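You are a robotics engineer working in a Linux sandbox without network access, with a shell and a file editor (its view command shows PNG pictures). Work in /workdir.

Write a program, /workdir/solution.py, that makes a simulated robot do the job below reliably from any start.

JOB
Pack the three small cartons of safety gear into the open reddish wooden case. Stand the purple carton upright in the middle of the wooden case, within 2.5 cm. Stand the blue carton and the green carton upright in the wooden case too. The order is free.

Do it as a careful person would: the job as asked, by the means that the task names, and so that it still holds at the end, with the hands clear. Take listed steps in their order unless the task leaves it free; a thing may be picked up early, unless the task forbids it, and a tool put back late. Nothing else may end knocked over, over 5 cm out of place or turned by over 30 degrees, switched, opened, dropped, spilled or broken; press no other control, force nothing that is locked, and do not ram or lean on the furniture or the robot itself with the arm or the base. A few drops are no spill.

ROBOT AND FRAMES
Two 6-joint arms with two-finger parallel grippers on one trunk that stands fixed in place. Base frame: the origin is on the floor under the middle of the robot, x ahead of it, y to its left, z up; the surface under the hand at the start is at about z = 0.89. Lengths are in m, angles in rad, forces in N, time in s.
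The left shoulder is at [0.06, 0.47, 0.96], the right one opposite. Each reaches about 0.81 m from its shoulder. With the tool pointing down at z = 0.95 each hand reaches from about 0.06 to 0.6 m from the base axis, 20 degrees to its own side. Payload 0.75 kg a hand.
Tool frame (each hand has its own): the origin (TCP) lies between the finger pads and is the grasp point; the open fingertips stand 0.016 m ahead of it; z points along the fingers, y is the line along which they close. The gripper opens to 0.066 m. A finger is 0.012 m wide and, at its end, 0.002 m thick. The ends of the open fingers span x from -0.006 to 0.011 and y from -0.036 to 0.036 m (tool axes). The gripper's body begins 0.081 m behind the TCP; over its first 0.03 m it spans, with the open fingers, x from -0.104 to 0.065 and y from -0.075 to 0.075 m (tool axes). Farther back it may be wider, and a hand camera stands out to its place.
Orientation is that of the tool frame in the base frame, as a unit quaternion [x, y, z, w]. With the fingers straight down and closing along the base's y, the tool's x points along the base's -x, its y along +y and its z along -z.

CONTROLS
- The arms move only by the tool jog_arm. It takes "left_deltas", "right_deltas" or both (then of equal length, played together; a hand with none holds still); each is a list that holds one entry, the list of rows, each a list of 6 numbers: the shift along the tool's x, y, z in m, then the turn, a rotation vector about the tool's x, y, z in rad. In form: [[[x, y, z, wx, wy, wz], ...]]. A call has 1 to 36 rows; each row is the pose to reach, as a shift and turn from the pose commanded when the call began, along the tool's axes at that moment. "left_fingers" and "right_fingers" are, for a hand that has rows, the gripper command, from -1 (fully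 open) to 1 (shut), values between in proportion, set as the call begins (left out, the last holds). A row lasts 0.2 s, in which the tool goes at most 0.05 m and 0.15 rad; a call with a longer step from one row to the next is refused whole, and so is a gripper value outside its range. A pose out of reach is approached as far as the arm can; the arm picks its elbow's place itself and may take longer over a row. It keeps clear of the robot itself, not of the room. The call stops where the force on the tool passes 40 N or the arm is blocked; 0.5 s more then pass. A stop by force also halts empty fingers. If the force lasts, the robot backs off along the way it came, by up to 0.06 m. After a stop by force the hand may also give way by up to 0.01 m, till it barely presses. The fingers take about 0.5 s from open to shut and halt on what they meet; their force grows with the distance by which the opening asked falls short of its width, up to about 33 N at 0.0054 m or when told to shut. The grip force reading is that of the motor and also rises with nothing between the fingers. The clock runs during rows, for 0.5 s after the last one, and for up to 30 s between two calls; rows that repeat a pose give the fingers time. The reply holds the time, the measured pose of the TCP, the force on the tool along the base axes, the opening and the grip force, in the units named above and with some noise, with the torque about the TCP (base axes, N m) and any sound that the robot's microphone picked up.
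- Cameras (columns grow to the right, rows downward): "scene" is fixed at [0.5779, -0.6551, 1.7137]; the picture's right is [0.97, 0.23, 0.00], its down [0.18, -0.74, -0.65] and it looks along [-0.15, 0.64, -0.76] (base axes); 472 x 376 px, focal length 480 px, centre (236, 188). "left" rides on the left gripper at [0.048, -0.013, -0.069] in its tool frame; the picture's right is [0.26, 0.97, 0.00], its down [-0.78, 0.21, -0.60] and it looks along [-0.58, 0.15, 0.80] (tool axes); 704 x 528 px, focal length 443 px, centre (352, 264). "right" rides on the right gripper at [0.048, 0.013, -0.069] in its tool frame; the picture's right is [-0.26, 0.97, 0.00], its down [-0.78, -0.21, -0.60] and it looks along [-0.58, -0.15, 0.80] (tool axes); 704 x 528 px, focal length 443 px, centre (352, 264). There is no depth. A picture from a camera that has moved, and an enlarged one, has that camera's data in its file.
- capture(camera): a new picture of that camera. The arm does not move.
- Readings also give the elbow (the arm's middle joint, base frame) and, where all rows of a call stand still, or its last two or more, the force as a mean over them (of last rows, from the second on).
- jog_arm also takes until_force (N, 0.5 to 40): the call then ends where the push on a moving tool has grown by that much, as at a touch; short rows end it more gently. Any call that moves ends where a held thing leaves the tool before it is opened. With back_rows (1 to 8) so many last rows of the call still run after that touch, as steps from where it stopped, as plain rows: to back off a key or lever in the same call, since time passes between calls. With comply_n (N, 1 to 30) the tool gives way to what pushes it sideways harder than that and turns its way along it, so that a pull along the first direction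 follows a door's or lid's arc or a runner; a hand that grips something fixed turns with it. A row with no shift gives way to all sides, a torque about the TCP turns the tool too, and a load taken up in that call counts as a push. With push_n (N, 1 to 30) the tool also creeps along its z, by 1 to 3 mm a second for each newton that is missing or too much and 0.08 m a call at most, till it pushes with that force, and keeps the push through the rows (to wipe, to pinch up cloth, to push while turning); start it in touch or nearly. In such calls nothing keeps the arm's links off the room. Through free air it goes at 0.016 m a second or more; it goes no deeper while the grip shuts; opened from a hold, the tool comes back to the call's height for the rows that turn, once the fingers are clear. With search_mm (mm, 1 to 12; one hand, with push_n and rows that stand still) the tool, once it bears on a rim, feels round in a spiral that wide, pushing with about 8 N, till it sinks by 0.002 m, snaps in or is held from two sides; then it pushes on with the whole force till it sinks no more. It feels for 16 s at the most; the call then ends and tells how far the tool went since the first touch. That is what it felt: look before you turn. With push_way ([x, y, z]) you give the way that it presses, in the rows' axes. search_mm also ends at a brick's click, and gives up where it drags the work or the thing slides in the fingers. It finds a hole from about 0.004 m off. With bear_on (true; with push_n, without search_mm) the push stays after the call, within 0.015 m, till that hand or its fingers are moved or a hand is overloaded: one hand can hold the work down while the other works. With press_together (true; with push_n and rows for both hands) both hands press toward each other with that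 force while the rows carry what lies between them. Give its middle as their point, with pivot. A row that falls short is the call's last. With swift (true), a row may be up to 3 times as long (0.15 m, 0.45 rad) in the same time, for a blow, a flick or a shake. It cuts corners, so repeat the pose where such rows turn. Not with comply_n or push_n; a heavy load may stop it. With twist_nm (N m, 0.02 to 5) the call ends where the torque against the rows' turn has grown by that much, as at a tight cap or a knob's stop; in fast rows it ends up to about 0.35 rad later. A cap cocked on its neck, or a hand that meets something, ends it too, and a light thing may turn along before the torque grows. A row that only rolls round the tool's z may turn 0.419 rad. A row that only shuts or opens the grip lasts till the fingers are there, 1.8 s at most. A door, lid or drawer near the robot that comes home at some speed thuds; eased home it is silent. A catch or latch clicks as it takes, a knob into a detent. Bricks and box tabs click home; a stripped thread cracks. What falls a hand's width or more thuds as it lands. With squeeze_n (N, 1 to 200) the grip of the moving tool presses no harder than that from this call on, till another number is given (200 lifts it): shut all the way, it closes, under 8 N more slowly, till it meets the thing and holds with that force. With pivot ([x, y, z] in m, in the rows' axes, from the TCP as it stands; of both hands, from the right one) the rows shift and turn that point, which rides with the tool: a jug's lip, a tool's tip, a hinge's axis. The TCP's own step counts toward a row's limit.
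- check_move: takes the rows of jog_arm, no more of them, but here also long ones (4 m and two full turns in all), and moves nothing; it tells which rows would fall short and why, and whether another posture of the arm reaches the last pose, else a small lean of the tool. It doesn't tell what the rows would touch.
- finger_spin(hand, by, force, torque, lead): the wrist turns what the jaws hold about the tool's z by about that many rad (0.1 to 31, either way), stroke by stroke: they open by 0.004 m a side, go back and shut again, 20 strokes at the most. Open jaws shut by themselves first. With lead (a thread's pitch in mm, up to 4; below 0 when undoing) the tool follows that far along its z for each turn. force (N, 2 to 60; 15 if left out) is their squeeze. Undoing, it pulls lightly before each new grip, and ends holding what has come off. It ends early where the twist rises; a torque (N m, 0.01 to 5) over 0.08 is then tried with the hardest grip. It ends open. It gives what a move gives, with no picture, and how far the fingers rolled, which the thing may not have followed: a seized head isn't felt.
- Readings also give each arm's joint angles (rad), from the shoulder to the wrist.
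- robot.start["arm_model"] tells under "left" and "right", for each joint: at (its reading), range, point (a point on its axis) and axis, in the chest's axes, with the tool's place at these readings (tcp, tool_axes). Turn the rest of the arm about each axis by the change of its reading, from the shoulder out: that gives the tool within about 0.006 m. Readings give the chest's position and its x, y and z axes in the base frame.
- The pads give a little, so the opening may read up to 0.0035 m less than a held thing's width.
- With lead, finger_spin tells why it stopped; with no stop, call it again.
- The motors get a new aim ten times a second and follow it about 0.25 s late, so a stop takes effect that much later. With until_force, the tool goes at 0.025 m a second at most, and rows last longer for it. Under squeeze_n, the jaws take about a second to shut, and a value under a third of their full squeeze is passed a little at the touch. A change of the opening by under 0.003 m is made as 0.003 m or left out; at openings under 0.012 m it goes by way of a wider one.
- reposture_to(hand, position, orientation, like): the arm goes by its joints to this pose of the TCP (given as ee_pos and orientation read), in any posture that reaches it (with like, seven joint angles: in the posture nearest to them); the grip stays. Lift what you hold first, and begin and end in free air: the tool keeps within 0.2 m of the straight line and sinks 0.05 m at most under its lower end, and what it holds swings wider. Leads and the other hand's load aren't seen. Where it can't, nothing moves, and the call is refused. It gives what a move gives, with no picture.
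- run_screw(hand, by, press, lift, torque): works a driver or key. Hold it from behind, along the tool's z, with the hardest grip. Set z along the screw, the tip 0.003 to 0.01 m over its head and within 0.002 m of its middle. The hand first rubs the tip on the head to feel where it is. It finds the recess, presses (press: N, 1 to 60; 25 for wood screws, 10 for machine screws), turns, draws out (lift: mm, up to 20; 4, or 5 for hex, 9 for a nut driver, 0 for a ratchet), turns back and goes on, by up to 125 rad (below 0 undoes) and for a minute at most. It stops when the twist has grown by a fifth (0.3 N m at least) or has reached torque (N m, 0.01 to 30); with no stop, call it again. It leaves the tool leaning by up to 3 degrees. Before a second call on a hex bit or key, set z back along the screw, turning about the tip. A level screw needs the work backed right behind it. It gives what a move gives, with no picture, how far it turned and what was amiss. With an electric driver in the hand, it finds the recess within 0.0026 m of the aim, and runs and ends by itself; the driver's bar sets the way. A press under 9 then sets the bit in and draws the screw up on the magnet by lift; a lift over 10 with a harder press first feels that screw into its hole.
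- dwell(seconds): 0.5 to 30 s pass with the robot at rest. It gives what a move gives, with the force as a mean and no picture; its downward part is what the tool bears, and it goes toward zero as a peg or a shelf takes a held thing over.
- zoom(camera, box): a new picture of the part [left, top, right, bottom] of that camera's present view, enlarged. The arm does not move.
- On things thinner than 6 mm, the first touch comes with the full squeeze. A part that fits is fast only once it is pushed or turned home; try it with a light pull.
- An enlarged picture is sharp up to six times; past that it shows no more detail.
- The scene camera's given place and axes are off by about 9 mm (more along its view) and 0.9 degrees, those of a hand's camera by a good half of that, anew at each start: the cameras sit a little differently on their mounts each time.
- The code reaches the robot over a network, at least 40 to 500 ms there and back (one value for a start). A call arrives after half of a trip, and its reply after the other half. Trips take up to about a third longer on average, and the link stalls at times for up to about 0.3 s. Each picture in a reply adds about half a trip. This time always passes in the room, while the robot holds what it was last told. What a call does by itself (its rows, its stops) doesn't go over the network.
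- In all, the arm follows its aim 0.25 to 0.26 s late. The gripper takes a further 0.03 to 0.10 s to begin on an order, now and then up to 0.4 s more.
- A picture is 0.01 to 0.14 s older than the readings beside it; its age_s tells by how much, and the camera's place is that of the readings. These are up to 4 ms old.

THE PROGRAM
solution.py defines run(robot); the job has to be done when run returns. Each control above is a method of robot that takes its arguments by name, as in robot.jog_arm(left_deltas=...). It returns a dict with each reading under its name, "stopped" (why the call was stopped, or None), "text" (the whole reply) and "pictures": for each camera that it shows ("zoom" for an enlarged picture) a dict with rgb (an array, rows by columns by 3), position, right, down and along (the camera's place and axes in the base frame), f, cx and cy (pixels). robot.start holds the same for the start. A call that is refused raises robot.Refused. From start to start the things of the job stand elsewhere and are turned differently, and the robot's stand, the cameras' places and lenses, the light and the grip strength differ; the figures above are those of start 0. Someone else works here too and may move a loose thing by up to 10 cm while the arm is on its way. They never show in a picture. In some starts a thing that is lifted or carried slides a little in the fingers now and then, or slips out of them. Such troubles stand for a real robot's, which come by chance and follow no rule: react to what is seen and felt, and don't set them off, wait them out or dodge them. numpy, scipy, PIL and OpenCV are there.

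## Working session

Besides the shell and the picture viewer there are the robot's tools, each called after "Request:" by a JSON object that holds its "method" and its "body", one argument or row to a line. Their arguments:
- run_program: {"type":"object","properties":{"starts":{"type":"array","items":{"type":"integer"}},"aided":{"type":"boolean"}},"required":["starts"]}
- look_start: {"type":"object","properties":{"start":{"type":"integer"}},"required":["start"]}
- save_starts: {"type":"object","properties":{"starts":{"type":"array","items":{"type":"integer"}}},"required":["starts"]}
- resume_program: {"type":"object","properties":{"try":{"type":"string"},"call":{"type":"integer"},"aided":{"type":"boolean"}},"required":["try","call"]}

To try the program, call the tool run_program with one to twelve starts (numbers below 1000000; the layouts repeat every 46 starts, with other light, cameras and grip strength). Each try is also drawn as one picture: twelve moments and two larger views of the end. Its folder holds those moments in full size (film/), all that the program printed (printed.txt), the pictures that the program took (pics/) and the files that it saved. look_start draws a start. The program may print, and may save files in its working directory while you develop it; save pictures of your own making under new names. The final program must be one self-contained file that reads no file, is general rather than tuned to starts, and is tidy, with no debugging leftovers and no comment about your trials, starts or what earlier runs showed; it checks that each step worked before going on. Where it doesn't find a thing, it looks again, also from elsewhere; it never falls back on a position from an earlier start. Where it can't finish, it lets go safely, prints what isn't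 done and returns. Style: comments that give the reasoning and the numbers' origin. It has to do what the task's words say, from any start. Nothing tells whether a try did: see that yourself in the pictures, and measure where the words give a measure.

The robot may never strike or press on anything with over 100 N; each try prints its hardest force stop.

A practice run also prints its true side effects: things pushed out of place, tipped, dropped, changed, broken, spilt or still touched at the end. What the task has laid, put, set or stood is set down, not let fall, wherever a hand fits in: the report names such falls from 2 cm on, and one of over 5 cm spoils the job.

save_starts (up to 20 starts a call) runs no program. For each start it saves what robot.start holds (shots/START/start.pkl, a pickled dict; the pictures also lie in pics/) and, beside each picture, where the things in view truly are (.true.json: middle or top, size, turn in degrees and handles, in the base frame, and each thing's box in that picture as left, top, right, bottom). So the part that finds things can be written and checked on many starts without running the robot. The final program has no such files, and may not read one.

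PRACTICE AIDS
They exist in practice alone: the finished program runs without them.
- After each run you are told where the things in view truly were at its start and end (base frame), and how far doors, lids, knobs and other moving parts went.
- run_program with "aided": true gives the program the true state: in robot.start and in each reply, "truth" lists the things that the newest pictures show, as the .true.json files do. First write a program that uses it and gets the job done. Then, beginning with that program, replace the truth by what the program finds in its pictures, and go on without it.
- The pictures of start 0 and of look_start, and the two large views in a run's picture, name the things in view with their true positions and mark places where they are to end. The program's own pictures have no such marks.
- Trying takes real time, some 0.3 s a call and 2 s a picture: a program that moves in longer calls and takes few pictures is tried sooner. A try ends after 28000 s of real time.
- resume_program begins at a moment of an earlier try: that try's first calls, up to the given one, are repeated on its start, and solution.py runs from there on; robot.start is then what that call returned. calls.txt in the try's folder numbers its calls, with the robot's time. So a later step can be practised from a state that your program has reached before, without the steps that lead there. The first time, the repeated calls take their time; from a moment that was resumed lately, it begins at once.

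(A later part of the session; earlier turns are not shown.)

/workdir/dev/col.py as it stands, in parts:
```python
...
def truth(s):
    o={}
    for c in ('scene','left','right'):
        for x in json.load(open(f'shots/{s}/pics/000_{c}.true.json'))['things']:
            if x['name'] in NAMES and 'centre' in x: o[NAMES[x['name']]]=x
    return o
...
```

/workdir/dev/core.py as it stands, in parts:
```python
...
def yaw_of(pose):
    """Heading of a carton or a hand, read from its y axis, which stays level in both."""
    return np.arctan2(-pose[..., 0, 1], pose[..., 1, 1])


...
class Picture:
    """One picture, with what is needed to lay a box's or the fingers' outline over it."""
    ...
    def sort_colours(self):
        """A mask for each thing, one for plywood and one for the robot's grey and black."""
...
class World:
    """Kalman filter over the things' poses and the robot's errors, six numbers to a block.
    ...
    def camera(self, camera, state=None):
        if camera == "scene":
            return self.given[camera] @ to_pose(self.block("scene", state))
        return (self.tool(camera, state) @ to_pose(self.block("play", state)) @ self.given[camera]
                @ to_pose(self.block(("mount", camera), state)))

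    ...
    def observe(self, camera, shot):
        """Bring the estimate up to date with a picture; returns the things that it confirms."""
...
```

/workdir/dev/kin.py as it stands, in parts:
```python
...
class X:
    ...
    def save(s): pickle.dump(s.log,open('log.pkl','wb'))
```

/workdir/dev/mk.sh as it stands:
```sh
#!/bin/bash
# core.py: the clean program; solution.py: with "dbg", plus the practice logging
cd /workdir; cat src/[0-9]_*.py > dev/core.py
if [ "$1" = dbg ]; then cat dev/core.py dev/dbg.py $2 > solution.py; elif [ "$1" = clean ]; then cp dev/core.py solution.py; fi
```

```bash
cd /workdir; cat solution.py; cat dev/kin.py; cat dev/vis0.py; cat dev/tab.py; python dev/tab.py 2>&1 | head -60; cat runs/006_start0/calls.txt | head -30
```

```text
import numpy as np, pickle, time
from scipy.spatial.transform import Rotation as Ro
np.set_printoptions(precision=4,suppress=True,linewidth=170)
SIDE={'left':1,'right':-1}
def rz(a): c,s=np.cos(a),np.sin(a); return np.array([[c,-s,0],[s,c,0],[0,0,1.]])
def ry(a): c,s=np.cos(a),np.sin(a); return np.array([[c,0,s],[0,1,0],[-s,0,c]])
def rx(a): c,s=np.cos(a),np.sin(a); return np.array([[1,0,0],[0,c,-s],[0,s,c]])
def T(R=np.eye(3),p=(0,0,0)):
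    M=np.eye(4);M[:3,:3]=R;M[:3,3]=p;return M
inv=np.linalg.inv
def jq(h,r):
    a=np.array(r[h+'_joint angles'])[[0,1,3,4,5,6]]
    if h=='left': a=a*[-1,1,1,-1,1,-1]
    return a
def fk(h,q):
    p=np.array([.06,.47*SIDE[h],.96])
    R=rz(q[0])@ry(q[1]);p=p+R@[.0596,0,.3]
    R=R@ry(q[2]);p=p+R@[0,0,.3]
    R=R@rz(q[3])@ry(q[4])@rz(q[5])
    return T(R,p+R@[0,0,.2])
def ik(h,M,flip=1):
    w=M[:3,3]-.2*M[:3,2]-[.06,.47*SIDE[h],.96]
    q0=np.arctan2(w[1],w[0]);r=np.hypot(w[0],w[1]);d=np.linalg.norm(w)
    l1=np.hypot(.0596,.3);l2=.3;o=np.arctan2(.0596,.3)
    if d>l1+l2: return None
    e=np.arccos((d*d-l1*l1-l2*l2)/(2*l1*l2))
    q1=np.arctan2(r,w[2])-np.arctan2(l2*np.sin(e),l1+l2*np.cos(e))-o
    q2=e+o
    W=(rz(q0)@ry(q1+q2)).T@M[:3,:3]
    q4=flip*np.arccos(np.clip(W[2,2],-1,1))
    return np.array([q0,q1,q2,np.arctan2(flip*W[1,2],flip*W[0,2]),q4,np.arctan2(flip*W[2,1],-flip*W[2,0])])
def tool(p,yaw,tilt):
    return T(rz(yaw)@ry(np.pi-tilt),p)
def read(h,r): return T(Ro.from_quat(r[h+'_orientation']).as_matrix(),r[h+'_ee_pos'])
def d6(A,B):
    D=inv(A)@B;return np.r_[D[:3,3],Ro.from_matrix(D[:3,:3]).as_rotvec()]
def w6(A,B):
    return np.r_[(B[:3,3]-A[:3,3])*1000,np.degrees(Ro.from_matrix(B[:3,:3]@A[:3,:3].T).as_rotvec())]
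class X:
    def __init__(s,robot):
        s.r=robot;s.last=robot.start;s.cmd={h:read(h,robot.start) for h in SIDE};s.log=[('start',robot.start,dict(s.cmd))]
    def rec(s,name,r):
        s.log.append((name,r,dict(s.cmd)))
        if 'left_ee_pos' in r or 'right_ee_pos' in r: s.last={**s.last,**r}
        return r
    def go(s,h,M,step=.03,joint=False,**kw):
        A=s.cmd[h];d=d6(A,M);n=max(1,int(np.ceil(max(np.linalg.norm(d[:3])/step,np.linalg.norm(d[3:])/(step*4)))))
        if joint:
            qa,qb=ik(h,A),ik(h,M);n=int(n*1.3)+1
            rows=[d6(A,fk(h,qa+(qb-qa)*k/n)).tolist() for k in range(1,n+1)]
        else: rows=[(d*k/n).tolist() for k in range(1,n+1)]
        r=s.r.jog_arm(**{h+'_deltas':[rows]},**kw);s.cmd[h]=M
        s.rec('go',r)
        print(h,'t',r['t'],'stop',r['stopped'],'read-cmd',w6(M,read(h,r)).round(1),'F',r[h+'_ft_force'],'open',r[h+'_opening'],r[h+'_grip_force'],'dq',np.degrees(jq(h,r)-ik(h,M)).round(1),list(r.get('pictures',{})))
        return r
    def cap(s,c): return s.rec('cap',s.r.capture(camera=c))
    def zoomat(s,p,half):
        c=s.r.start['pictures']['scene'];v=np.array(p)-c['position'];z=v@c['along']
        u=c['cx']+c['f']*(v@c['right'])/z;w=c['cy']+c['f']*(v@c['down'])/z;k=half*c['f']/z
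        return s.rec('zoom',s.r.zoom(camera='scene',box=[int(max(0,u-k)),int(max(0,w-k)),int(min(472,u+k)),int(min(376,w+k))]))
    def save(s): pickle.dump(s.log,open('log.pkl','wb'))
MOUNT={'right':T(np.array([[-.26,.97,0],[-.78,-.21,-.6],[-.58,-.15,.8]]).T,[.048,.013,-.069]),'left':T(np.array([[.26,.97,0],[-.78,.21,-.6],[-.58,.15,.8]]).T,[.048,-.013,-.069])}
def run(robot):
    x=X(robot);rng=np.random.default_rng(1)
    pts=[np.array(t['centre']) for t in robot.start['truth'] if 'centre' in t and 'box' in t['name']]
    print(pts)
    try:
        for h in SIDE: x.go(h,tool([.3,.45*SIDE[h],1.14],0,0),joint=True)
        for h in SIDE:
            Ms=[]
            while len(Ms)<14:
                M=tool([rng.uniform(.25,.6),rng.uniform(-.3,.3),rng.uniform(1.07,1.15)],-SIDE[h]*rng.uniform(-.6,2.0),rng.uniform(-.3,.9))
                q=ik(h,M)
                if q is None or q[2]<.5 or not .4<q[4]<1.8 or abs(q[3])>1.4 or abs(q[5])>2.4: continue
                C=inv(M@MOUNT[h]);n=0
                for p in pts:
                    v=C[:3,:3]@p+C[:3,3];n+=v[2]>.1 and abs(v[0]/v[2])<.55 and -.5<v[1]/v[2]<.1
                if n>=2: Ms.append(M)
            for k,M in enumerate(Ms):
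                x.go(h,M,joint=True,step=.04);x.cap(h)
                if k%3==0:
                    q=ik(h,M)+rng.choice([-1,1],6)*.06
                    q[1]-=.02
                    x.go(h,fk(h,q),joint=True);x.go(h,M,joint=True);x.cap(h)
            x.go(h,tool([.36,.4*SIDE[h],1.08],0,0),joint=True,step=.04)
            for f in (-1,-.6,-.2,.3):
                x.go(h,x.cmd[h],**{h+'_fingers':f});x.cap(h)
            x.go(h,tool([.3,.45*SIDE[h],1.14],0,0),joint=True,**{h+'_fingers':-1})
    finally: x.save()
import numpy as np, pickle, time
from scipy.spatial.transform import Rotation as Ro
np.set_printoptions(precision=4,suppress=True,linewidth=170)
SIDE={'left':1,'right':-1}
def rz(a): c,s=np.cos(a),np.sin(a); return np.array([[c,-s,0],[s,c,0],[0,0,1.]])
def ry(a): c,s=np.cos(a),np.sin(a); return np.array([[c,0,s],[0,1,0],[-s,0,c]])
def rx(a): c,s=np.cos(a),np.sin(a); return np.array([[1,0,0],[0,c,-s],[0,s,c]])
def T(R=np.eye(3),p=(0,0,0)):
    M=np.eye(4);M[:3,:3]=R;M[:3,3]=p;return M
inv=np.linalg.inv
def jq(h,r):
    a=np.array(r[h+'_joint angles'])[[0,1,3,4,5,6]]
    if h=='left': a=a*[-1,1,1,-1,1,-1]
    return a
def fk(h,q):
    p=np.array([.06,.47*SIDE[h],.96])
    R=rz(q[0])@ry(q[1]);p=p+R@[.0596,0,.3]
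    R=R@ry(q[2]);p=p+R@[0,0,.3]
    R=R@rz(q[3])@ry(q[4])@rz(q[5])
    return T(R,p+R@[0,0,.2])
def ik(h,M,flip=1):
    w=M[:3,3]-.2*M[:3,2]-[.06,.47*SIDE[h],.96]
    q0=np.arctan2(w[1],w[0]);r=np.hypot(w[0],w[1]);d=np.linalg.norm(w)
    l1=np.hypot(.0596,.3);l2=.3;o=np.arctan2(.0596,.3)
    if d>l1+l2: return None
    e=np.arccos((d*d-l1*l1-l2*l2)/(2*l1*l2))
    q1=np.arctan2(r,w[2])-np.arctan2(l2*np.sin(e),l1+l2*np.cos(e))-o
    q2=e+o
    W=(rz(q0)@ry(q1+q2)).T@M[:3,:3]
    q4=flip*np.arccos(np.clip(W[2,2],-1,1))
    return np.array([q0,q1,q2,np.arctan2(flip*W[1,2],flip*W[0,2]),q4,np.arctan2(flip*W[2,1],-flip*W[2,0])])
def tool(p,yaw,tilt):
    return T(rz(yaw)@ry(np.pi-tilt),p)
def read(h,r): return T(Ro.from_quat(r[h+'_orientation']).as_matrix(),r[h+'_ee_pos'])
def d6(A,B):
    D=inv(A)@B;return np.r_[D[:3,3],Ro.from_matrix(D[:3,:3]).as_rotvec()]
def w6(A,B):
    return np.r_[(B[:3,3]-A[:3,3])*1000,np.degrees(Ro.from_matrix(B[:3,:3]@A[:3,:3].T).as_rotvec())]
class X:
    def __init__(s,robot):
        s.r=robot;s.last=robot.start;s.cmd={h:read(h,robot.start) for h in SIDE};s.log=[('start',robot.start,dict(s.cmd))]
    def rec(s,name,r):
        s.log.append((name,r,dict(s.cmd)))
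        if 'left_ee_pos' in r or 'right_ee_pos' in r: s.last={**s.last,**r}
        return r
    def go(s,h,M,step=.03,joint=False,**kw):
        A=s.cmd[h];d=d6(A,M);n=max(1,int(np.ceil(max(np.linalg.norm(d[:3])/step,np.linalg.norm(d[3:])/(step*4)))))
        if joint:
            qa,qb=ik(h,A),ik(h,M);n=int(n*1.3)+1
            rows=[d6(A,fk(h,qa+(qb-qa)*k/n)).tolist() for k in range(1,n+1)]
        else: rows=[(d*k/n).tolist() for k in range(1,n+1)]
        r=s.r.jog_arm(**{h+'_deltas':[rows]},**kw);s.cmd[h]=M
        s.rec('go',r)
        print(h,'t',r['t'],'stop',r['stopped'],'read-cmd',w6(M,read(h,r)).round(1),'F',r[h+'_ft_force'],'open',r[h+'_opening'],r[h+'_grip_force'],'dq',np.degrees(jq(h,r)-ik(h,M)).round(1),list(r.get('pictures',{})))
        return r
    def cap(s,c): return s.rec('cap',s.r.capture(camera=c))
    def zoomat(s,p,half):
        c=s.r.start['pictures']['scene'];v=np.array(p)-c['position'];z=v@c['along']
        u=c['cx']+c['f']*(v@c['right'])/z;w=c['cy']+c['f']*(v@c['down'])/z;k=half*c['f']/z
        return s.rec('zoom',s.r.zoom(camera='scene',box=[int(max(0,u-k)),int(max(0,w-k)),int(min(472,u+k)),int(min(376,w+k))]))
    def save(s): pickle.dump(s.log,open('log.pkl','wb'))
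import numpy as np, cv2, itertools
from scipy.spatial.transform import Rotation as Ro
from kin import *
def tint(rgb,name):
    L=np.log(rgb+6.0);u=L[...,0]-L[...,1];v=L[...,2]-L[...,1];red=u+.25*v
    if name=='green': return -red-.15
    if name=='purple': return np.minimum(np.minimum(u+v-.38,v+.15),u-.2)
    if name=='blue': return np.minimum(v-u-.07,np.minimum(.5-u-v,.15-u))
    if name=='case': return np.minimum(red-.35+.075*(L.mean(-1)-3.9),-v-.15)
SIZE={'case':np.array([.2,.28,.07])}
for n in ('blue','green','purple'): SIZE[n]=np.array([.075,.04,.1])
BEV={'case':.003,'blue':.001,'green':.001,'purple':.001}
# 12 edges
EA,EB,N1,N2=[],[],[],[]
for k in range(3):
    for a in (-1,1):
        for b in (-1,1):
            n1=np.eye(3)[(k+1)%3]*a;n2=np.eye(3)[(k+2)%3]*b;d=np.cross(n1,n2)
            EA.append((n1+n2-d)/2);EB.append((n1+n2+d)/2);N1.append(n1);N2.append(n2)
EA,EB,N1,N2=map(np.array,(EA,EB,N1,N2))
def exps(v):
    v=np.atleast_2d(v);M=np.tile(np.eye(4),(len(v),1,1));M[:,:3,:3]=Ro.from_rotvec(v[:,3:]).as_matrix();M[:,:3,3]=v[:,:3];return M
def ex(v): return exps(v)[0]
class View:
    def __init__(s,p):
        s.rgb=p['rgb'].astype(np.float32);s.f=p['f'];s.c=np.array([p['cx'],p['cy']])-.5
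        s.H,s.W=s.rgb.shape[:2];s.soft=cv2.GaussianBlur(s.rgb,(0,0),1.0)
        s.pose=T(Ro.from_matrix(np.c_[p['right'],p['down'],p['along']]).as_matrix(),p['position'])
        s.hidden=np.zeros((s.H,s.W),bool);s._m={}
    def px(s,P): return P[...,:2]/np.maximum(P[...,2:],.005)*s.f+s.c
    def mask(s,n):
        if n not in s._m:
            m=cv2.morphologyEx(((tint(s.soft,n)>0)&~s.hidden).astype(np.uint8),cv2.MORPH_OPEN,np.ones((2,2) if s.W<500 else (4,4)))
            if n!='case':
                cs,_=cv2.findContours(cv2.morphologyEx(m,cv2.MORPH_CLOSE,np.ones((5,5))),cv2.RETR_EXTERNAL,cv2.CHAIN_APPROX_SIMPLE)
                for c in cs: cv2.fillConvexPoly(m,cv2.convexHull(c),1)
            s._m[n]=m>0
        return s._m[n]
    def weight(s,n):
        w=np.full((s.H,s.W),-.7,np.float32)
        w[s.soft.max(2)<45]=-.15
        for o in SIZE:
            if o!=n: w[s.mask(o)]=-.1 if o!='case' else -.4
        w[s.hidden]=0;w[s.mask(n)]=1
        return np.pad(np.cumsum(w,1),((1,1),(1,0)))
def cover(view,S,size,M,K=10):
    R,p=M[:,:3,:3],M[:,:3,3];eye=-np.einsum('nij,ni->nj',R,p)
    sign=(eye@N1.T>np.abs(N1)@size/2).astype(np.float32)-(eye@N2.T>np.abs(N2)@size/2)
    A=np.einsum('nij,ej->nei',R,EA*size)+p[:,None];B=np.einsum('nij,ej->nei',R,EB*size)+p[:,None]
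    a,b=view.px(A),view.px(B)
    y0,y1=np.clip(a[...,1],-.5,view.H-.5),np.clip(b[...,1],-.5,view.H-.5)
    y=y0[...,None]+(y1-y0)[...,None]*((np.arange(K)+.5)/K)
    dy=b[...,1]-a[...,1];sl=(b[...,0]-a[...,0])/np.where(np.abs(dy)<1e-6,1,dy)
    x=a[...,:1]+(y-a[...,1:])*sl[...,None]
    v=S[np.clip(y+1.5,1,view.H).astype(int),np.clip(x+1,0,view.W).astype(int)].mean(-1)
    return -(v*(y1-y0)*sign).sum(1)
def outline(view,name,M,gap=6):
    size,r=SIZE[name],BEV[name];core=size-2*r;eye=inv(M)[:3,3];P=[];D=[];Nn=[];E=[]
    for e in range(12):
        a,b=EA[e]*core,EB[e]*core
        if (eye@N1[e]>np.abs(N1[e])@size/2)==(eye@N2[e]>np.abs(N2[e])@size/2): continue
        m=np.cross(b-a,a-eye);m/=np.linalg.norm(m);m*=np.sign(m@(N1[e]+N2[e]))
        t=np.linspace(.04,.96,120)[:,None];Q=a+(b-a)*t+r*m;C=Q@M[:3,:3].T+M[:3,3];u=view.px(C)
        ok=(C[:,2]>.015)&(u>4).all(1)&(u<[view.W-5,view.H-5]).all(1)
        if ok.sum()<2: continue
        Q,u=Q[ok],u[ok];_,i=np.unique((np.linalg.norm(u-u[0],axis=1)/gap).astype(int),return_index=True)
        n=(M[:3,:3]@m)[:2];P.append(Q[i]);Nn.append(np.tile(n/np.linalg.norm(n),(len(i),1)));E+= [e]*len(i)
    if not P: return np.zeros((0,3)),np.zeros((0,2)),np.zeros(0,int)
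    return np.vstack(P),np.vstack(Nn),np.array(E)
def steps(view,name,u,n,reach):
    t=np.arange(-reach-4,reach+5,dtype=np.float32);tan=n[:,::-1]*[1,-1]
    c=0
    for k in (-2,-1,0,1,2):
        g=(u[:,None]+n[:,None]*t[None,:,None]+tan[:,None]*k).astype(np.float32)
        c=c+cv2.remap(view.rgb,g[...,0],g[...,1],cv2.INTER_LINEAR,borderMode=cv2.BORDER_REPLICATE)/5
    s=tint(c,name) if name!='finger' else 0
    L=len(t);sl=lambda a,k:a[:,4+k:L-4+k]
    q=np.sqrt(c+6);G=np.pad(np.linalg.norm(q[:,2:]-q[:,:-2],axis=2),((0,0),(1,1)))
    si=np.maximum(np.maximum(sl(s,-2),sl(s,-1)),sl(s,-3));so=np.minimum((sl(s,2)+sl(s,3))/2,(sl(s,3)+sl(s,4))/2)
    ok=(si>-.02)&(so<.02)&(si-so>.08)&(sl(G,0)>=sl(G,1))&(sl(G,0)>=sl(G,-1))
    val=ok*np.minimum(si-so,.4)*np.sqrt(sl(G,0))*np.exp(-.5*(t[4:-4]/reach)**2)
    k=val.argmax(1);i=np.arange(len(u));g0,g1,g2=sl(G,-1)[i,k],sl(G,0)[i,k],sl(G,1)[i,k]
    off=t[4:-4][k]+.5*(g2-g0)/np.maximum(2*g1-g0-g2,1e-3)
    e=u+n*off[:,None];good=val[i,k]>.03
    for z in (-3,3):
        w=np.clip(e+n*z,0,[view.W-1,view.H-1]).astype(int);good&=~view.hidden[w[:,1],w[:,0]]
    return e,good
def draw(view,items):
    im=np.clip(view.rgb*1.2,0,255).astype(np.uint8).copy();im[view.hidden]//=2
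    for name,M in items:
        P,n,E=outline(view,name,M,3)
        for u in view.px(P@M[:3,:3].T+M[:3,3]): cv2.circle(im,tuple(int(x) for x in np.round(u)),1 if view.W>500 else 0,(0,255,255),-1)
    return im
def fitcam(view,objs,C0,sd,rng=np.random.default_rng(0),coarse=True):
    """true camera pose from known objects"""
    v=np.zeros(6);S={n:view.weight(n) for n in objs}
    if coarse:
      cov=np.diag(sd**2)
      for it in range(12):
        V=rng.multivariate_normal(v,cov,500);Ci=inv(C0@exps(V))
        sc=0
        for n,O in objs.items():
            if (inv(C0)@O)[2,3]>.04: sc=sc+cover(view,S[n],SIZE[n],Ci@O)/np.sqrt(view.mask(n).sum()+400)
        sc=sc-.3*((V/sd)**2).sum(1)
        top=V[np.argsort(-sc)[:50]];d=top-v;v=top.mean(0);cov=d.T@d/len(d)
    for reach in (10,8,5,4,3,3):
        Ps,Ns,Es=[],[],[]
        for n,O in objs.items():
            M=inv(C0@ex(v))@O;P,nn,E=outline(view,n,M)
            if len(P)==0: continue
            e,g=steps(view,n,view.px(P@M[:3,:3].T+M[:3,3]),nn,reach)
            Ps.append(P[g]@O[:3,:3].T+O[:3,3]);Ns.append(nn[g]);Es.append(e[g])
        if not Ps: return None
        P,N,E=np.vstack(Ps),np.vstack(Ns),np.vstack(Es)
        if len(P)<8: return None
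        def res(v):
            Ci=inv(C0@ex(v));return ((view.px(P@Ci[:3,:3].T+Ci[:3,3])-E)*N).sum(1)
        for _ in range(3):
            r=res(v);J=np.array([(res(v+d*1e-5)-r)/1e-5 for d in np.eye(6)]).T
            w=1/(1+(r/(reach/4))**2)**2/4
            Hh=J.T@(J*w[:,None])+np.diag(1/sd**2);v=v-np.linalg.solve(Hh,J.T@(w*r)+v/sd**2)
    return v,np.sqrt(np.diag(inv(Hh))),len(r),np.median(np.abs(r)),(np.abs(r)<1).mean()
def objT(x): return T(rz(np.radians(x['yaw'])),x['centre'])
import pickle,json,glob,os,numpy as np
for s in sorted(int(x) for x in os.listdir('shots')):
    if s<17: continue
    d=pickle.load(open(f'shots/{s}/start.pkl','rb'))
    T={}
    for c in ('scene','left','right'):
      for x in json.load(open(f'shots/{s}/pics/000_{c}.true.json'))['things']:
        if 'centre' in x: T[x['name']]=x
    p=d['pictures']['scene']
    print(s,'L',d['left_ee_pos'],'R',d['right_ee_pos'],'cam',p['position'],p['f'])
    print('    ',' | '.join(f"{x['name'][-8:]} {x['centre'][:2]} {x.get('yaw')}" for x in T.values()))
17 L [0.3004, 0.4699, 1.1577] R [0.3105, -0.4178, 1.1658] cam [1.2284 0.3327 1.5735] 365.1
      filters [0.432, -0.328] 90.0 | e gloves [0.341, -0.464] -7.0 | ns wipes [0.398, -0.14] -49.0 | ck crank [0.377, 0.57] None | r offcut [0.298, 0.55] 87.0 | hex bolt [0.397, 0.348] 40.0 | ng blank [0.59, 0.27] 70.0 | erry box [0.676, -0.369] 33.0
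18 L [0.3391, 0.246, 1.0813] R [0.2773, -0.0845, 1.0799] cam [ 0.9012 -0.305   1.6367] 516.5
      filters [0.403, -0.013] 90.0 | e gloves [0.64, -0.018] -174.0 | ns wipes [0.411, 0.188] -67.0 | erry box [0.628, 0.17] -96.0
19 L [0.2765, 0.0884, 1.0808] R [0.2872, -0.2073, 1.1485] cam [ 0.6785 -0.6297  1.6343] 413.4
      filters [0.381, -0.097] 90.0 | e gloves [0.335, -0.211] 143.0 | ns wipes [0.451, 0.179] 125.0
20 L [0.3102, 0.1711, 1.1271] R [0.2848, -0.0576, 1.0797] cam [0.6092 0.5944 1.7355] 469.2
      filters [0.333, -0.01] 90.0 | e gloves [0.407, -0.083] 129.0 | ns wipes [0.46, 0.317] 131.0 | erry box [0.647, 0.061] 48.0
21 L [0.2944, 0.1979, 1.1291] R [0.2873, -0.0416, 1.0804] cam [ 1.0228 -0.3011  1.5479] 494.3
      filters [0.393, 0.055] 90.0 | e gloves [0.39, -0.075] 150.0 | ns wipes [0.515, 0.277] -21.0
22 L [0.2753, 0.0915, 1.0803] R [0.2646, -0.1187, 1.1245] cam [0.5869 0.6108 1.5573] 516.5
      filters [0.294, -0.063] 90.0 | e gloves [0.378, -0.109] -136.0 | ns wipes [0.414, 0.18] 76.0 | erry box [0.577, -0.04] 5.0
23 L [0.3128, 0.3189, 1.1799] R [0.2887, -0.0302, 1.0807] cam [1.1036 0.0931 1.5755] 516.5
      filters [0.291, 0.131] 90.0 | e gloves [0.413, -0.08] -156.0 | ns wipes [0.32, 0.303] -59.0 | erry box [0.612, 0.145] 23.0
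24 L [0.2608, 0.1279, 1.082] R [0.2702, -0.1065, 1.0815] cam [ 1.0155 -0.4771  1.518 ] 453.2
      filters [0.344, 0.044] 90.0 | e gloves [0.446, -0.185] -124.0 | ns wipes [0.366, 0.135] 164.0 | erry box [0.619, 0.123] -128.0
25 L [0.3968, 0.4706, 1.1045] R [0.3555, -0.2824, 1.1078] cam [1.057  0.5072 1.5514] 385.4
      filters [0.389, -0.214] 90.0 | e gloves [0.418, -0.348] 84.0 | ns wipes [0.527, 0.087] -46.0 | hex bolt [0.497, 0.698] 40.0 | ng blank [0.69, 0.422] 70.0 | erry box [0.664, -0.287] 91.0 | hex nut [0.786, 0.458] 1.0
26 L [0.316, 0.1602, 1.0813] R [0.2797, -0.0748, 1.0807] cam [0.6667 0.6314 1.5927] 430.9
      filters [0.288, 0.039] 90.0 | e gloves [0.405, -0.189] -78.0 | ns wipes [0.306, 0.275] -150.0 | erry box [0.613, 0.066] 5.0
27 L [0.3094, 0.1725, 1.0818] R [0.2677, -0.1109, 1.0814] cam [ 0.9183 -0.4844  1.6442] 480.7
      filters [0.384, -0.028] 90.0 | e gloves [0.53, -0.152] 153.0 | ns wipes [0.33, 0.125] 123.0 | erry box [0.681, 0.124] 131.0
28 L [0.2805, 0.0732, 1.0799] R [0.3156, -0.161, 1.0821] cam [ 0.8326 -0.6295  1.4584] 500.0
      filters [0.382, -0.051] 90.0 | e gloves [0.378, -0.219] -41.0 | ns wipes [0.478, 0.137] 174.0 | erry box [0.658, -0.124] -9.0
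29 L [0.272, 0.1016, 1.0813] R [0.3039, -0.1814, 1.0817] cam [0.4777 0.8831 1.8006] 516.5
      filters [0.315, -0.064] 90.0 | e gloves [0.478, -0.288] -26.0 | ns wipes [0.304, 0.126] -140.0 | erry box [0.609, -0.016] -13.0
30 L [0.2618, 0.125, 1.0817] R [0.2731, -0.098, 1.0809] cam [0.8304 0.2274 1.7493] 353.9
      filters [0.319, 0.044] 90.0 | e gloves [0.322, -0.078] 38.0 | ns wipes [0.382, 0.054] 88.0 | erry box [0.588, -0.014] 138.0
31 L [0.2615, 0.1257, 1.0815] R [0.2704, -0.1058, 1.0813] cam [ 0.872  -0.739   1.9505] 516.5
      filters [0.305, -0.043] 90.0 | e gloves [0.307, -0.206] 116.0 | ns wipes [0.41, 0.088] -27.0 | erry box [0.646, 0.118] -171.0
32 L [0.28, 0.0764, 1.0806] R [0.3174, -0.1577, 1.081] cam [ 0.6503 -0.5946  1.5447] 516.5
      filters [0.416, -0.103] 90.0 | e gloves [0.331, -0.093] -167.0 | ns wipes [0.376, 0.132] 38.0 | erry box [0.591, -0.003] 10.0
33 L [0.3021, 0.1855, 1.1053] R [0.2881, -0.0327, 1.0794] cam [ 0.2915 -0.7929  1.8595] 516.5
      filters [0.396, 0.146] 90.0 | e gloves [0.33, -0.083] -13.0 | ns wipes [0.468, 0.355] -73.0 | erry box [0.605, 0.02] 86.0
34 L [0.3488, 0.2317, 1.0812] R [0.2756, -0.09, 1.0805] cam [ 0.5606 -0.4787  1.7114] 484.9
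      filters [0.267, 0.021] 90.0 | e gloves [0.332, -0.169] -134.0 | ns wipes [0.266, 0.17] 90.0 | erry box [0.47, 0.097] -133.0 | ng blank [0.446, 0.62] 70.0
35 L [0.2814, 0.0739, 1.1066] R [0.3058, -0.1786, 1.0822] cam [0.365  0.5003 1.6433] 427.4
      filters [0.464, -0.011] 90.0 | e gloves [0.391, -0.341] 30.0 | ns wipes [0.35, 0.0] -160.0 | erry box [0.672, -0.048] 2.0
36 L [0.3103, 0.1715, 1.0816] R [0.2741, -0.0952, 1.0809] cam [0.2965 0.6333 1.7275] 412.4
      filters [0.375, 0.143] 90.0 | e gloves [0.427, -0.101] 89.0 | ns wipes [0.281, 0.062] -177.0 | erry box [0.693, 0.081] -167.0
37 L [0.2994, 0.1894, 1.1136] R [0.2812, -0.0698, 1.0804] cam [0.4258 0.8304 1.5561] 493.8
      filters [0.361, 0.177] 90.0 | e gloves [0.495, -0.026] 178.0 | ns wipes [0.495, 0.203] 87.0
38 L [0.2661, 0.1167, 1.0811] R [0.3152, -0.1612, 1.0812] cam [ 0.8234 -0.3343  1.6926] 516.5
      filters [0.353, -0.055] 90.0 | e gloves [0.395, -0.195] -117.0 | ns wipes [0.351, 0.145] 74.0 | erry box [0.537, 0.077] -162.0
39 L [0.2665, 0.1157, 1.0812] R [0.3122, -0.1674, 1.0814] cam [ 0.7295 -0.4624  1.6544] 500.7
      filters [0.304, -0.012] 90.0 | e gloves [0.373, -0.152] -89.0 | ns wipes [0.373, 0.083] -70.0 | erry box [0.602, -0.05] 180.0
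40 L [0.2837, 0.0614, 1.0801] R [0.3406, -0.2432, 1.0817] cam [0.8646 0.5537 1.5289] 417.1
      filters [0.426, -0.155] 90.0 | e gloves [0.38, -0.327] 116.0 | ns wipes [0.426, 0.123] -20.0 | erry box [0.722, -0.19] 80.0
41 L [0.2637, 0.1213, 1.0815] R [0.2752, -0.0928, 1.1211] cam [0.6288 0.7027 1.5361] 490.6
      filters [0.304, 0.089] 90.0 | e gloves [0.368, -0.034] -113.0 | ns wipes [0.381, 0.086] 153.0 | erry box [0.639, 0.003] 124.0
42 L [0.3967, 0.4705, 1.1101] R [0.3663, -0.3171, 1.1148] cam [-0.126  -0.2086  1.6702] 412.7
      filters [0.35, -0.252] 90.0 | e gloves [0.394, -0.346] 82.0 | ns wipes [0.419, -0.022] -38.0 | hex bolt [0.397, 0.648] 40.0 | ng blank [0.59, 0.39] 70.0 | hex nut [0.75, 0.425] 2.0 | erry box [0.668, -0.169] -89.0 | rew tray [0.73, 0.45] 4.0
43 L [0.2834, 0.2133, 1.1347] R [0.2827, -0.0657, 1.0804] cam [ 0.6344 -0.4604  1.632 ] 516.5
      filters [0.561, 0.007] 90.0 | e gloves [0.378, 0.013] -67.0 | ns wipes [0.384, 0.327] 132.0
44 L [0.3963, 0.4705, 1.1082] R [0.3391, -0.4952, 1.1131] cam [0.6683 0.5821 1.7495] 378.3
      filters [0.313, -0.226] 90.0 | e gloves [0.457, -0.359] 71.0 | ns wipes [0.414, -0.043] -5.0 | hex bolt [0.397, 0.448] 40.0 | r offcut [0.298, 0.65] 87.0 | ng blank [0.622, 0.32] 70.0 | hex nut [0.751, 0.359] -1.0 | erry box [0.671, -0.321] -88.0 | rew tray [0.762, 0.38] 4.0
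45 L [0.2695, 0.1062, 1.081] R [0.2764, -0.0909, 1.1098] cam [0.7066 0.4588 1.6344] 475.2
      filters [0.354, 0.001] 90.0 | e gloves [0.463, -0.131] -171.0 | ns wipes [0.424, 0.202] 108.0 | erry box [0.539, 0.04] 89.0
1 4.3 s jog_arm
2 6.9 s jog_arm
3 10.5 s jog_arm
4 10.5 s capture
5 11.8 s jog_arm
6 12.9 s jog_arm
7 13.1 s capture
8 14.7 s jog_arm
9 14.8 s capture
10 17.4 s jog_arm
11 17.4 s capture
12 19.6 s jog_arm
13 19.7 s capture
14 21.0 s jog_arm
15 22.2 s jog_arm
16 22.2 s capture
17 25.0 s jog_arm
18 25.1 s capture
19 27.3 s jog_arm
20 27.3 s capture
21 29.1 s jog_arm
22 29.2 s capture
23 30.4 s jog_arm
24 31.6 s jog_arm
25 31.6 s capture
```

View /workdir/dev/m0.png

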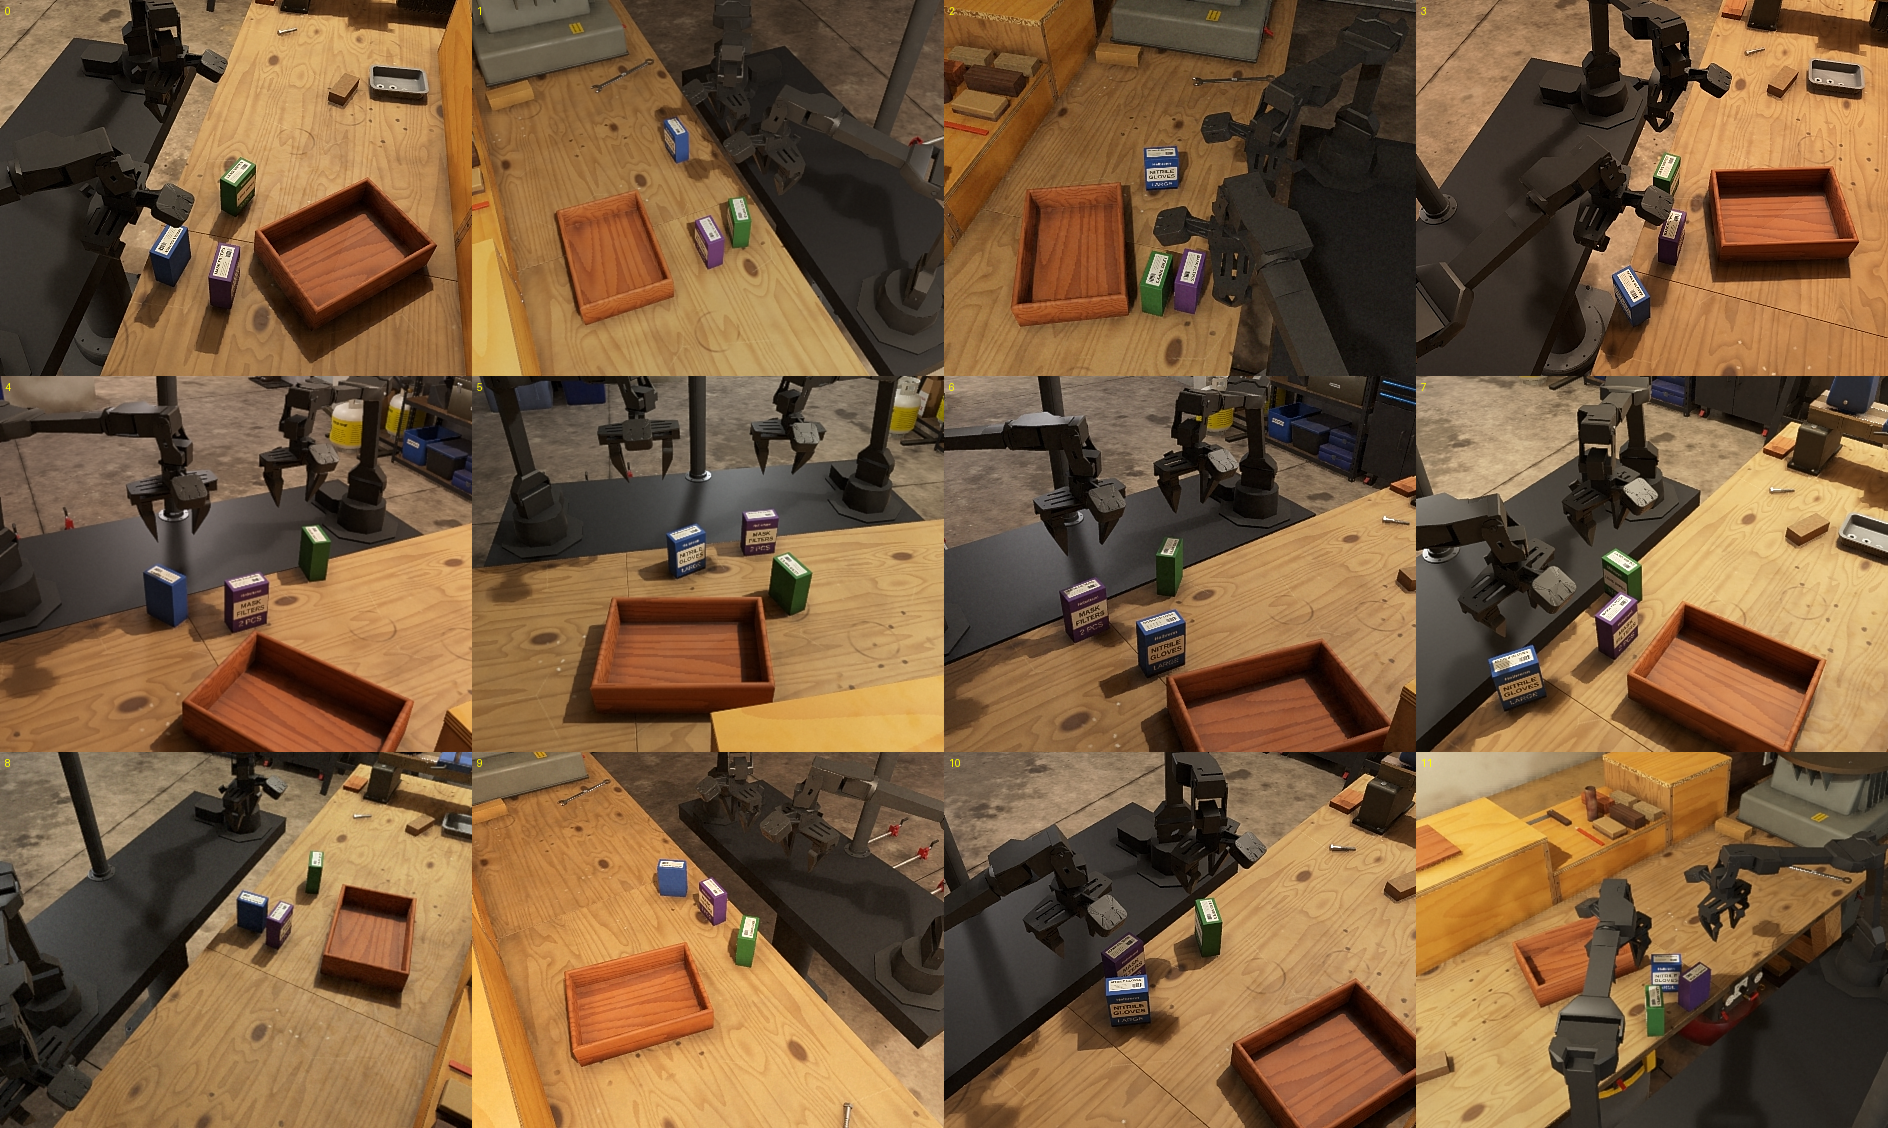

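```bash
cd /workdir; bash dev/mk.sh; cat > dev/t5.py <<'E'
import sys,pickle,time;sys.path.insert(0,'dev')
import core
from core import *
from col import truth
np.set_printoptions(precision=3,suppress=True,linewidth=170)
s=int(sys.argv[1]);cams=sys.argv[2].split(',');names=sys.argv[3].split(',')
d=pickle.load(open(f'shots/{s}/start.pkl','rb'));tr=truth(s);W=World(d)
old=Picture.fit
def fit(self,name,e,sp,sc):
    f=old(self,name,e,sp,sc)
    if name in names and cur==cams[-1]:
        if f:
            P=W.camera(cur)@f.view
            print(name,(P[:3,3]-tr[name]['centre'])*1000 if name in tr else P[:3,3],'up %.2f yaw %.0f'%(P[2,2],(np.degrees(yaw_of(P))-tr[name]['yaw']+90)%180-90),'sur %.1f agree %.2f whole %.2f clash %.2f merit %.2f'%(f.surprise,f.agree,f.whole,f.clash,f.agree*np.sqrt(f.whole)-f.clash))
        else: print(name,None)
    return f
Picture.fit=fit
for cur in cams: print(cur,W.observe(cur,d['pictures'][cur]))
E
python dev/t5.py 3 scene blue,green,purple; python dev/t5.py 10 scene blue,green,purple;  python dev/t5.py 28 scene,left,right green
```

```text
blue [12.321  1.549 -0.173] up 1.00 yaw 0 sur 4.6 agree 0.59 whole 0.51 clash 0.00 merit 0.42
blue None
blue [12.081  1.504 -0.169] up 1.00 yaw -2 sur 5.1 agree 0.59 whole 0.50 clash 0.00 merit 0.42
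blue [12.114  1.875 -0.291] up 1.00 yaw -1 sur 0.0 agree 0.59 whole 0.50 clash 0.00 merit 0.42
blue [ -0.662  19.658 -12.168] up -0.00 yaw 2 sur 4.4 agree 0.42 whole 0.40 clash 0.09 merit 0.17
blue None
blue [ 13.956   2.768 -12.519] up -0.00 yaw -6 sur 4.2 agree 0.42 whole 0.43 clash 0.06 merit 0.22
blue [  2.666  21.374 -12.586] up 0.00 yaw -5 sur 0.3 agree 0.44 whole 0.40 clash 0.08 merit 0.20
blue None
blue [ -1.504   8.403 -29.676] up -0.00 yaw -55 sur 0.2 agree 0.46 whole 0.25 clash 0.14 merit 0.09
blue [ -0.832   8.079 -29.462] up -0.00 yaw -72 sur 4.4 agree 0.50 whole 0.25 clash 0.15 merit 0.10
blue None
purple None
purple [13.011  1.238 -0.354] up 1.00 yaw -1 sur 5.0 agree 0.81 whole 0.76 clash 0.00 merit 0.71
purple [11.74   1.196 -0.063] up 1.00 yaw 2 sur 0.1 agree 0.81 whole 0.77 clash 0.00 merit 0.72
purple [9.825 0.709 0.186] up 1.00 yaw 6 sur 3.8 agree 0.80 whole 0.65 clash 0.00 merit 0.65
purple None
purple [  9.854  13.992 -12.415] up 0.00 yaw 3 sur 6.0 agree 0.92 whole 0.70 clash 0.01 merit 0.76
purple [  9.446  13.83  -12.274] up 0.00 yaw 4 sur 0.4 agree 0.92 whole 0.70 clash 0.01 merit 0.75
purple [  9.058  13.413 -12.333] up 0.00 yaw 5 sur 4.3 agree 0.84 whole 0.65 clash 0.01 merit 0.67
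purple [-10.845  13.215 -29.344] up -0.00 yaw -31 sur 1.0 agree 0.43 whole 0.39 clash 0.33 merit -0.06
purple None
purple None
purple [-11.304  28.892 -29.653] up 0.00 yaw -27 sur 6.2 agree 0.42 whole 0.37 clash 0.31 merit -0.06
green None
green [14.004  1.109 -0.601] up 1.00 yaw -1 sur 4.1 agree 0.76 whole 0.44 clash 0.19 merit 0.32
green [13.969  0.247 -0.417] up 1.00 yaw 1 sur 0.2 agree 0.78 whole 0.50 clash 0.17 merit 0.38
green [10.415 -1.096  0.007] up 1.00 yaw 9 sur 4.1 agree 0.59 whole 0.38 clash 0.15 merit 0.22
green None
green [  6.863   9.046 -12.695] up -0.00 yaw -4 sur 3.5 agree 0.61 whole 0.37 clash 0.12 merit 0.25
green [  8.508   8.198 -12.505] up -0.00 yaw 2 sur 0.1 agree 0.61 whole 0.33 clash 0.08 merit 0.27
green [  7.145   9.491 -12.234] up 0.00 yaw 11 sur 3.7 agree 0.61 whole 0.35 clash 0.15 merit 0.21
green [-15.079  36.698 -28.416] up -0.00 yaw -32 sur 1.3 agree 0.38 whole 0.28 clash 0.51 merit -0.32
green None
green None
green None
scene ['case']
green [ 7.539 12.299  0.411] up 1.00 yaw 1 sur 3.3 agree 0.72 whole 0.68 clash 0.01 merit 0.58
green [ 8.951 11.915 -0.049] up 1.00 yaw 3 sur 15.6 agree 0.72 whole 0.68 clash 0.02 merit 0.57
green [ 7.671 12.759  0.189] up 1.00 yaw -1 sur 6.8 agree 0.75 whole 0.73 clash 0.01 merit 0.63
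green [ 7.689 12.347  0.221] up 1.00 yaw -0 sur 0.2 agree 0.72 whole 0.68 clash 0.01 merit 0.58
green [  0.352  23.105 -11.433] up -0.00 yaw -5 sur 4.4 agree 0.72 whole 0.73 clash 0.00 merit 0.61
green None
green [  0.433  25.531 -11.401] up 0.00 yaw -7 sur 5.3 agree 0.62 whole 0.63 clash 0.00 merit 0.50
green [  0.575  24.44  -11.628] up 0.00 yaw -6 sur 0.1 agree 0.66 whole 0.64 clash 0.00 merit 0.53
green None
green [-25.538  40.798 -26.83 ] up -0.00 yaw -71 sur 1.7 agree 0.27 whole 0.30 clash 0.27 merit -0.13
green [-30.729  41.827 -26.541] up -0.01 yaw -85 sur 5.1 agree 0.33 whole 0.25 clash 0.31 merit -0.14
green None
blue [-20.671  28.193   0.303] up 1.00 yaw -38 sur 0.3 agree 0.33 whole 0.31 clash 0.16 merit 0.02
blue [-27.843  38.463   1.158] up 1.00 yaw -9 sur 0.4 agree 0.31 whole 0.33 clash 0.12 merit 0.06
blue [-22.57   32.613   0.066] up 1.00 yaw 38 sur 0.1 agree 0.31 whole 0.25 clash 0.18 merit -0.02
blue None
blue [-39.36   34.127 -10.926] up -0.00 yaw -42 sur 0.8 agree 0.29 whole 0.25 clash 0.11 merit 0.03
blue [-38.431  33.454 -10.957] up -0.00 yaw 0 sur 0.7 agree 0.35 whole 0.25 clash 0.16 merit 0.02
blue [-34.043  27.903 -10.975] up -0.00 yaw 14 sur 2.2 agree 0.28 whole 0.22 clash 0.21 merit -0.08
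blue None
blue None
blue [-53.73   54.162 -27.112] up -0.00 yaw 36 sur 2.8 agree 0.23 whole 0.26 clash 0.08 merit 0.03
blue [-52.318  34.663 -27.304] up -0.00 yaw 40 sur 1.5 agree 0.27 whole 0.28 clash 0.18 merit -0.04
blue [-51.083  44.748 -27.62 ] up -0.00 yaw 33 sur 1.7 agree 0.35 whole 0.34 clash 0.16 merit 0.04
purple [-9.529 20.333  1.377] up 1.00 yaw -73 sur 0.7 agree 0.46 whole 0.33 clash 0.11 merit 0.15
purple [-2.279 14.009  0.46 ] up 1.00 yaw -24 sur 1.2 agree 0.46 whole 0.35 clash 0.11 merit 0.17
purple [ 6.141  8.916 -1.092] up 1.00 yaw 0 sur 0.3 agree 0.54 whole 0.50 clash 0.11 merit 0.27
purple [ 7.295  8.222 -0.243] up 1.00 yaw 3 sur 4.7 agree 0.43 whole 0.37 clash 0.11 merit 0.15
purple [-19.129  15.995 -12.283] up -0.00 yaw -56 sur 3.0 agree 0.40 whole 0.23 clash 0.11 merit 0.08
purple [-16.918  16.984 -12.062] up -0.00 yaw -47 sur 0.1 agree 0.43 whole 0.27 clash 0.11 merit 0.11
purple [-27.169  36.904 -10.938] up 0.00 yaw 17 sur 1.4 agree 0.55 whole 0.41 clash 0.01 merit 0.34
purple [-26.388  34.943 -10.844] up 0.00 yaw 21 sur 2.1 agree 0.48 whole 0.31 clash 0.02 merit 0.25
purple [-55.082  35.287 -25.959] up -0.00 yaw -6 sur 2.5 agree 0.68 whole 0.39 clash 0.02 merit 0.41
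purple [-30.912  42.552 -28.097] up -0.00 yaw -23 sur 1.1 agree 0.36 whole 0.27 clash 0.11 merit 0.08
purple None
purple [-30.679  30.965 -28.126] up -0.00 yaw -9 sur 0.7 agree 0.47 whole 0.27 clash 0.11 merit 0.13
scene ['case']
scene ['case', 'green', 'purple']
left ['case', 'green', 'purple']
green None
green None
green None
green [-101.454 -355.868   -0.164] up 1.00 yaw -34 sur 6.3 agree 0.95 whole 0.46 clash 0.00 merit 0.64
green [-101.116 -356.081   -0.577] up 1.00 yaw -34 sur 0.1 agree 0.96 whole 0.46 clash 0.00 merit 0.65
green None
green None
green None
green None
green None
green None
green None
green None
right ['case', 'purple', 'blue', 'green']
```

```bash
cd /workdir; cat > dev/t6.py <<'E'
import sys,pickle;sys.path.insert(0,'dev')
from core import *
from PIL import Image
out=[]
for a in sys.argv[1:]:
    s,c=a.split(':');d=pickle.load(open(f'shots/{s}/start.pkl','rb'));p=Picture(d['pictures'][c]);p.sort_colours()
    im=np.zeros_like(p.rgb);im[p.wood]=(200,180,120);im[p.grey]=(70,70,70)
    for n,col in dict(case=(200,60,20),purple=(170,0,220),blue=(0,90,255),green=(0,220,0)).items(): im[p.masks[n]]=col
    o=np.vstack([np.clip(p.rgb*1.2,0,255),im]).astype(np.uint8);out.append(cv2.resize(o,(int(o.shape[1]*1000/o.shape[0]),1000)))
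Image.fromarray(np.hstack(out)).save('dev/a.png')
E
python dev/t6.py 28:right 31:right 3:scene
```

```text
(no output)
```

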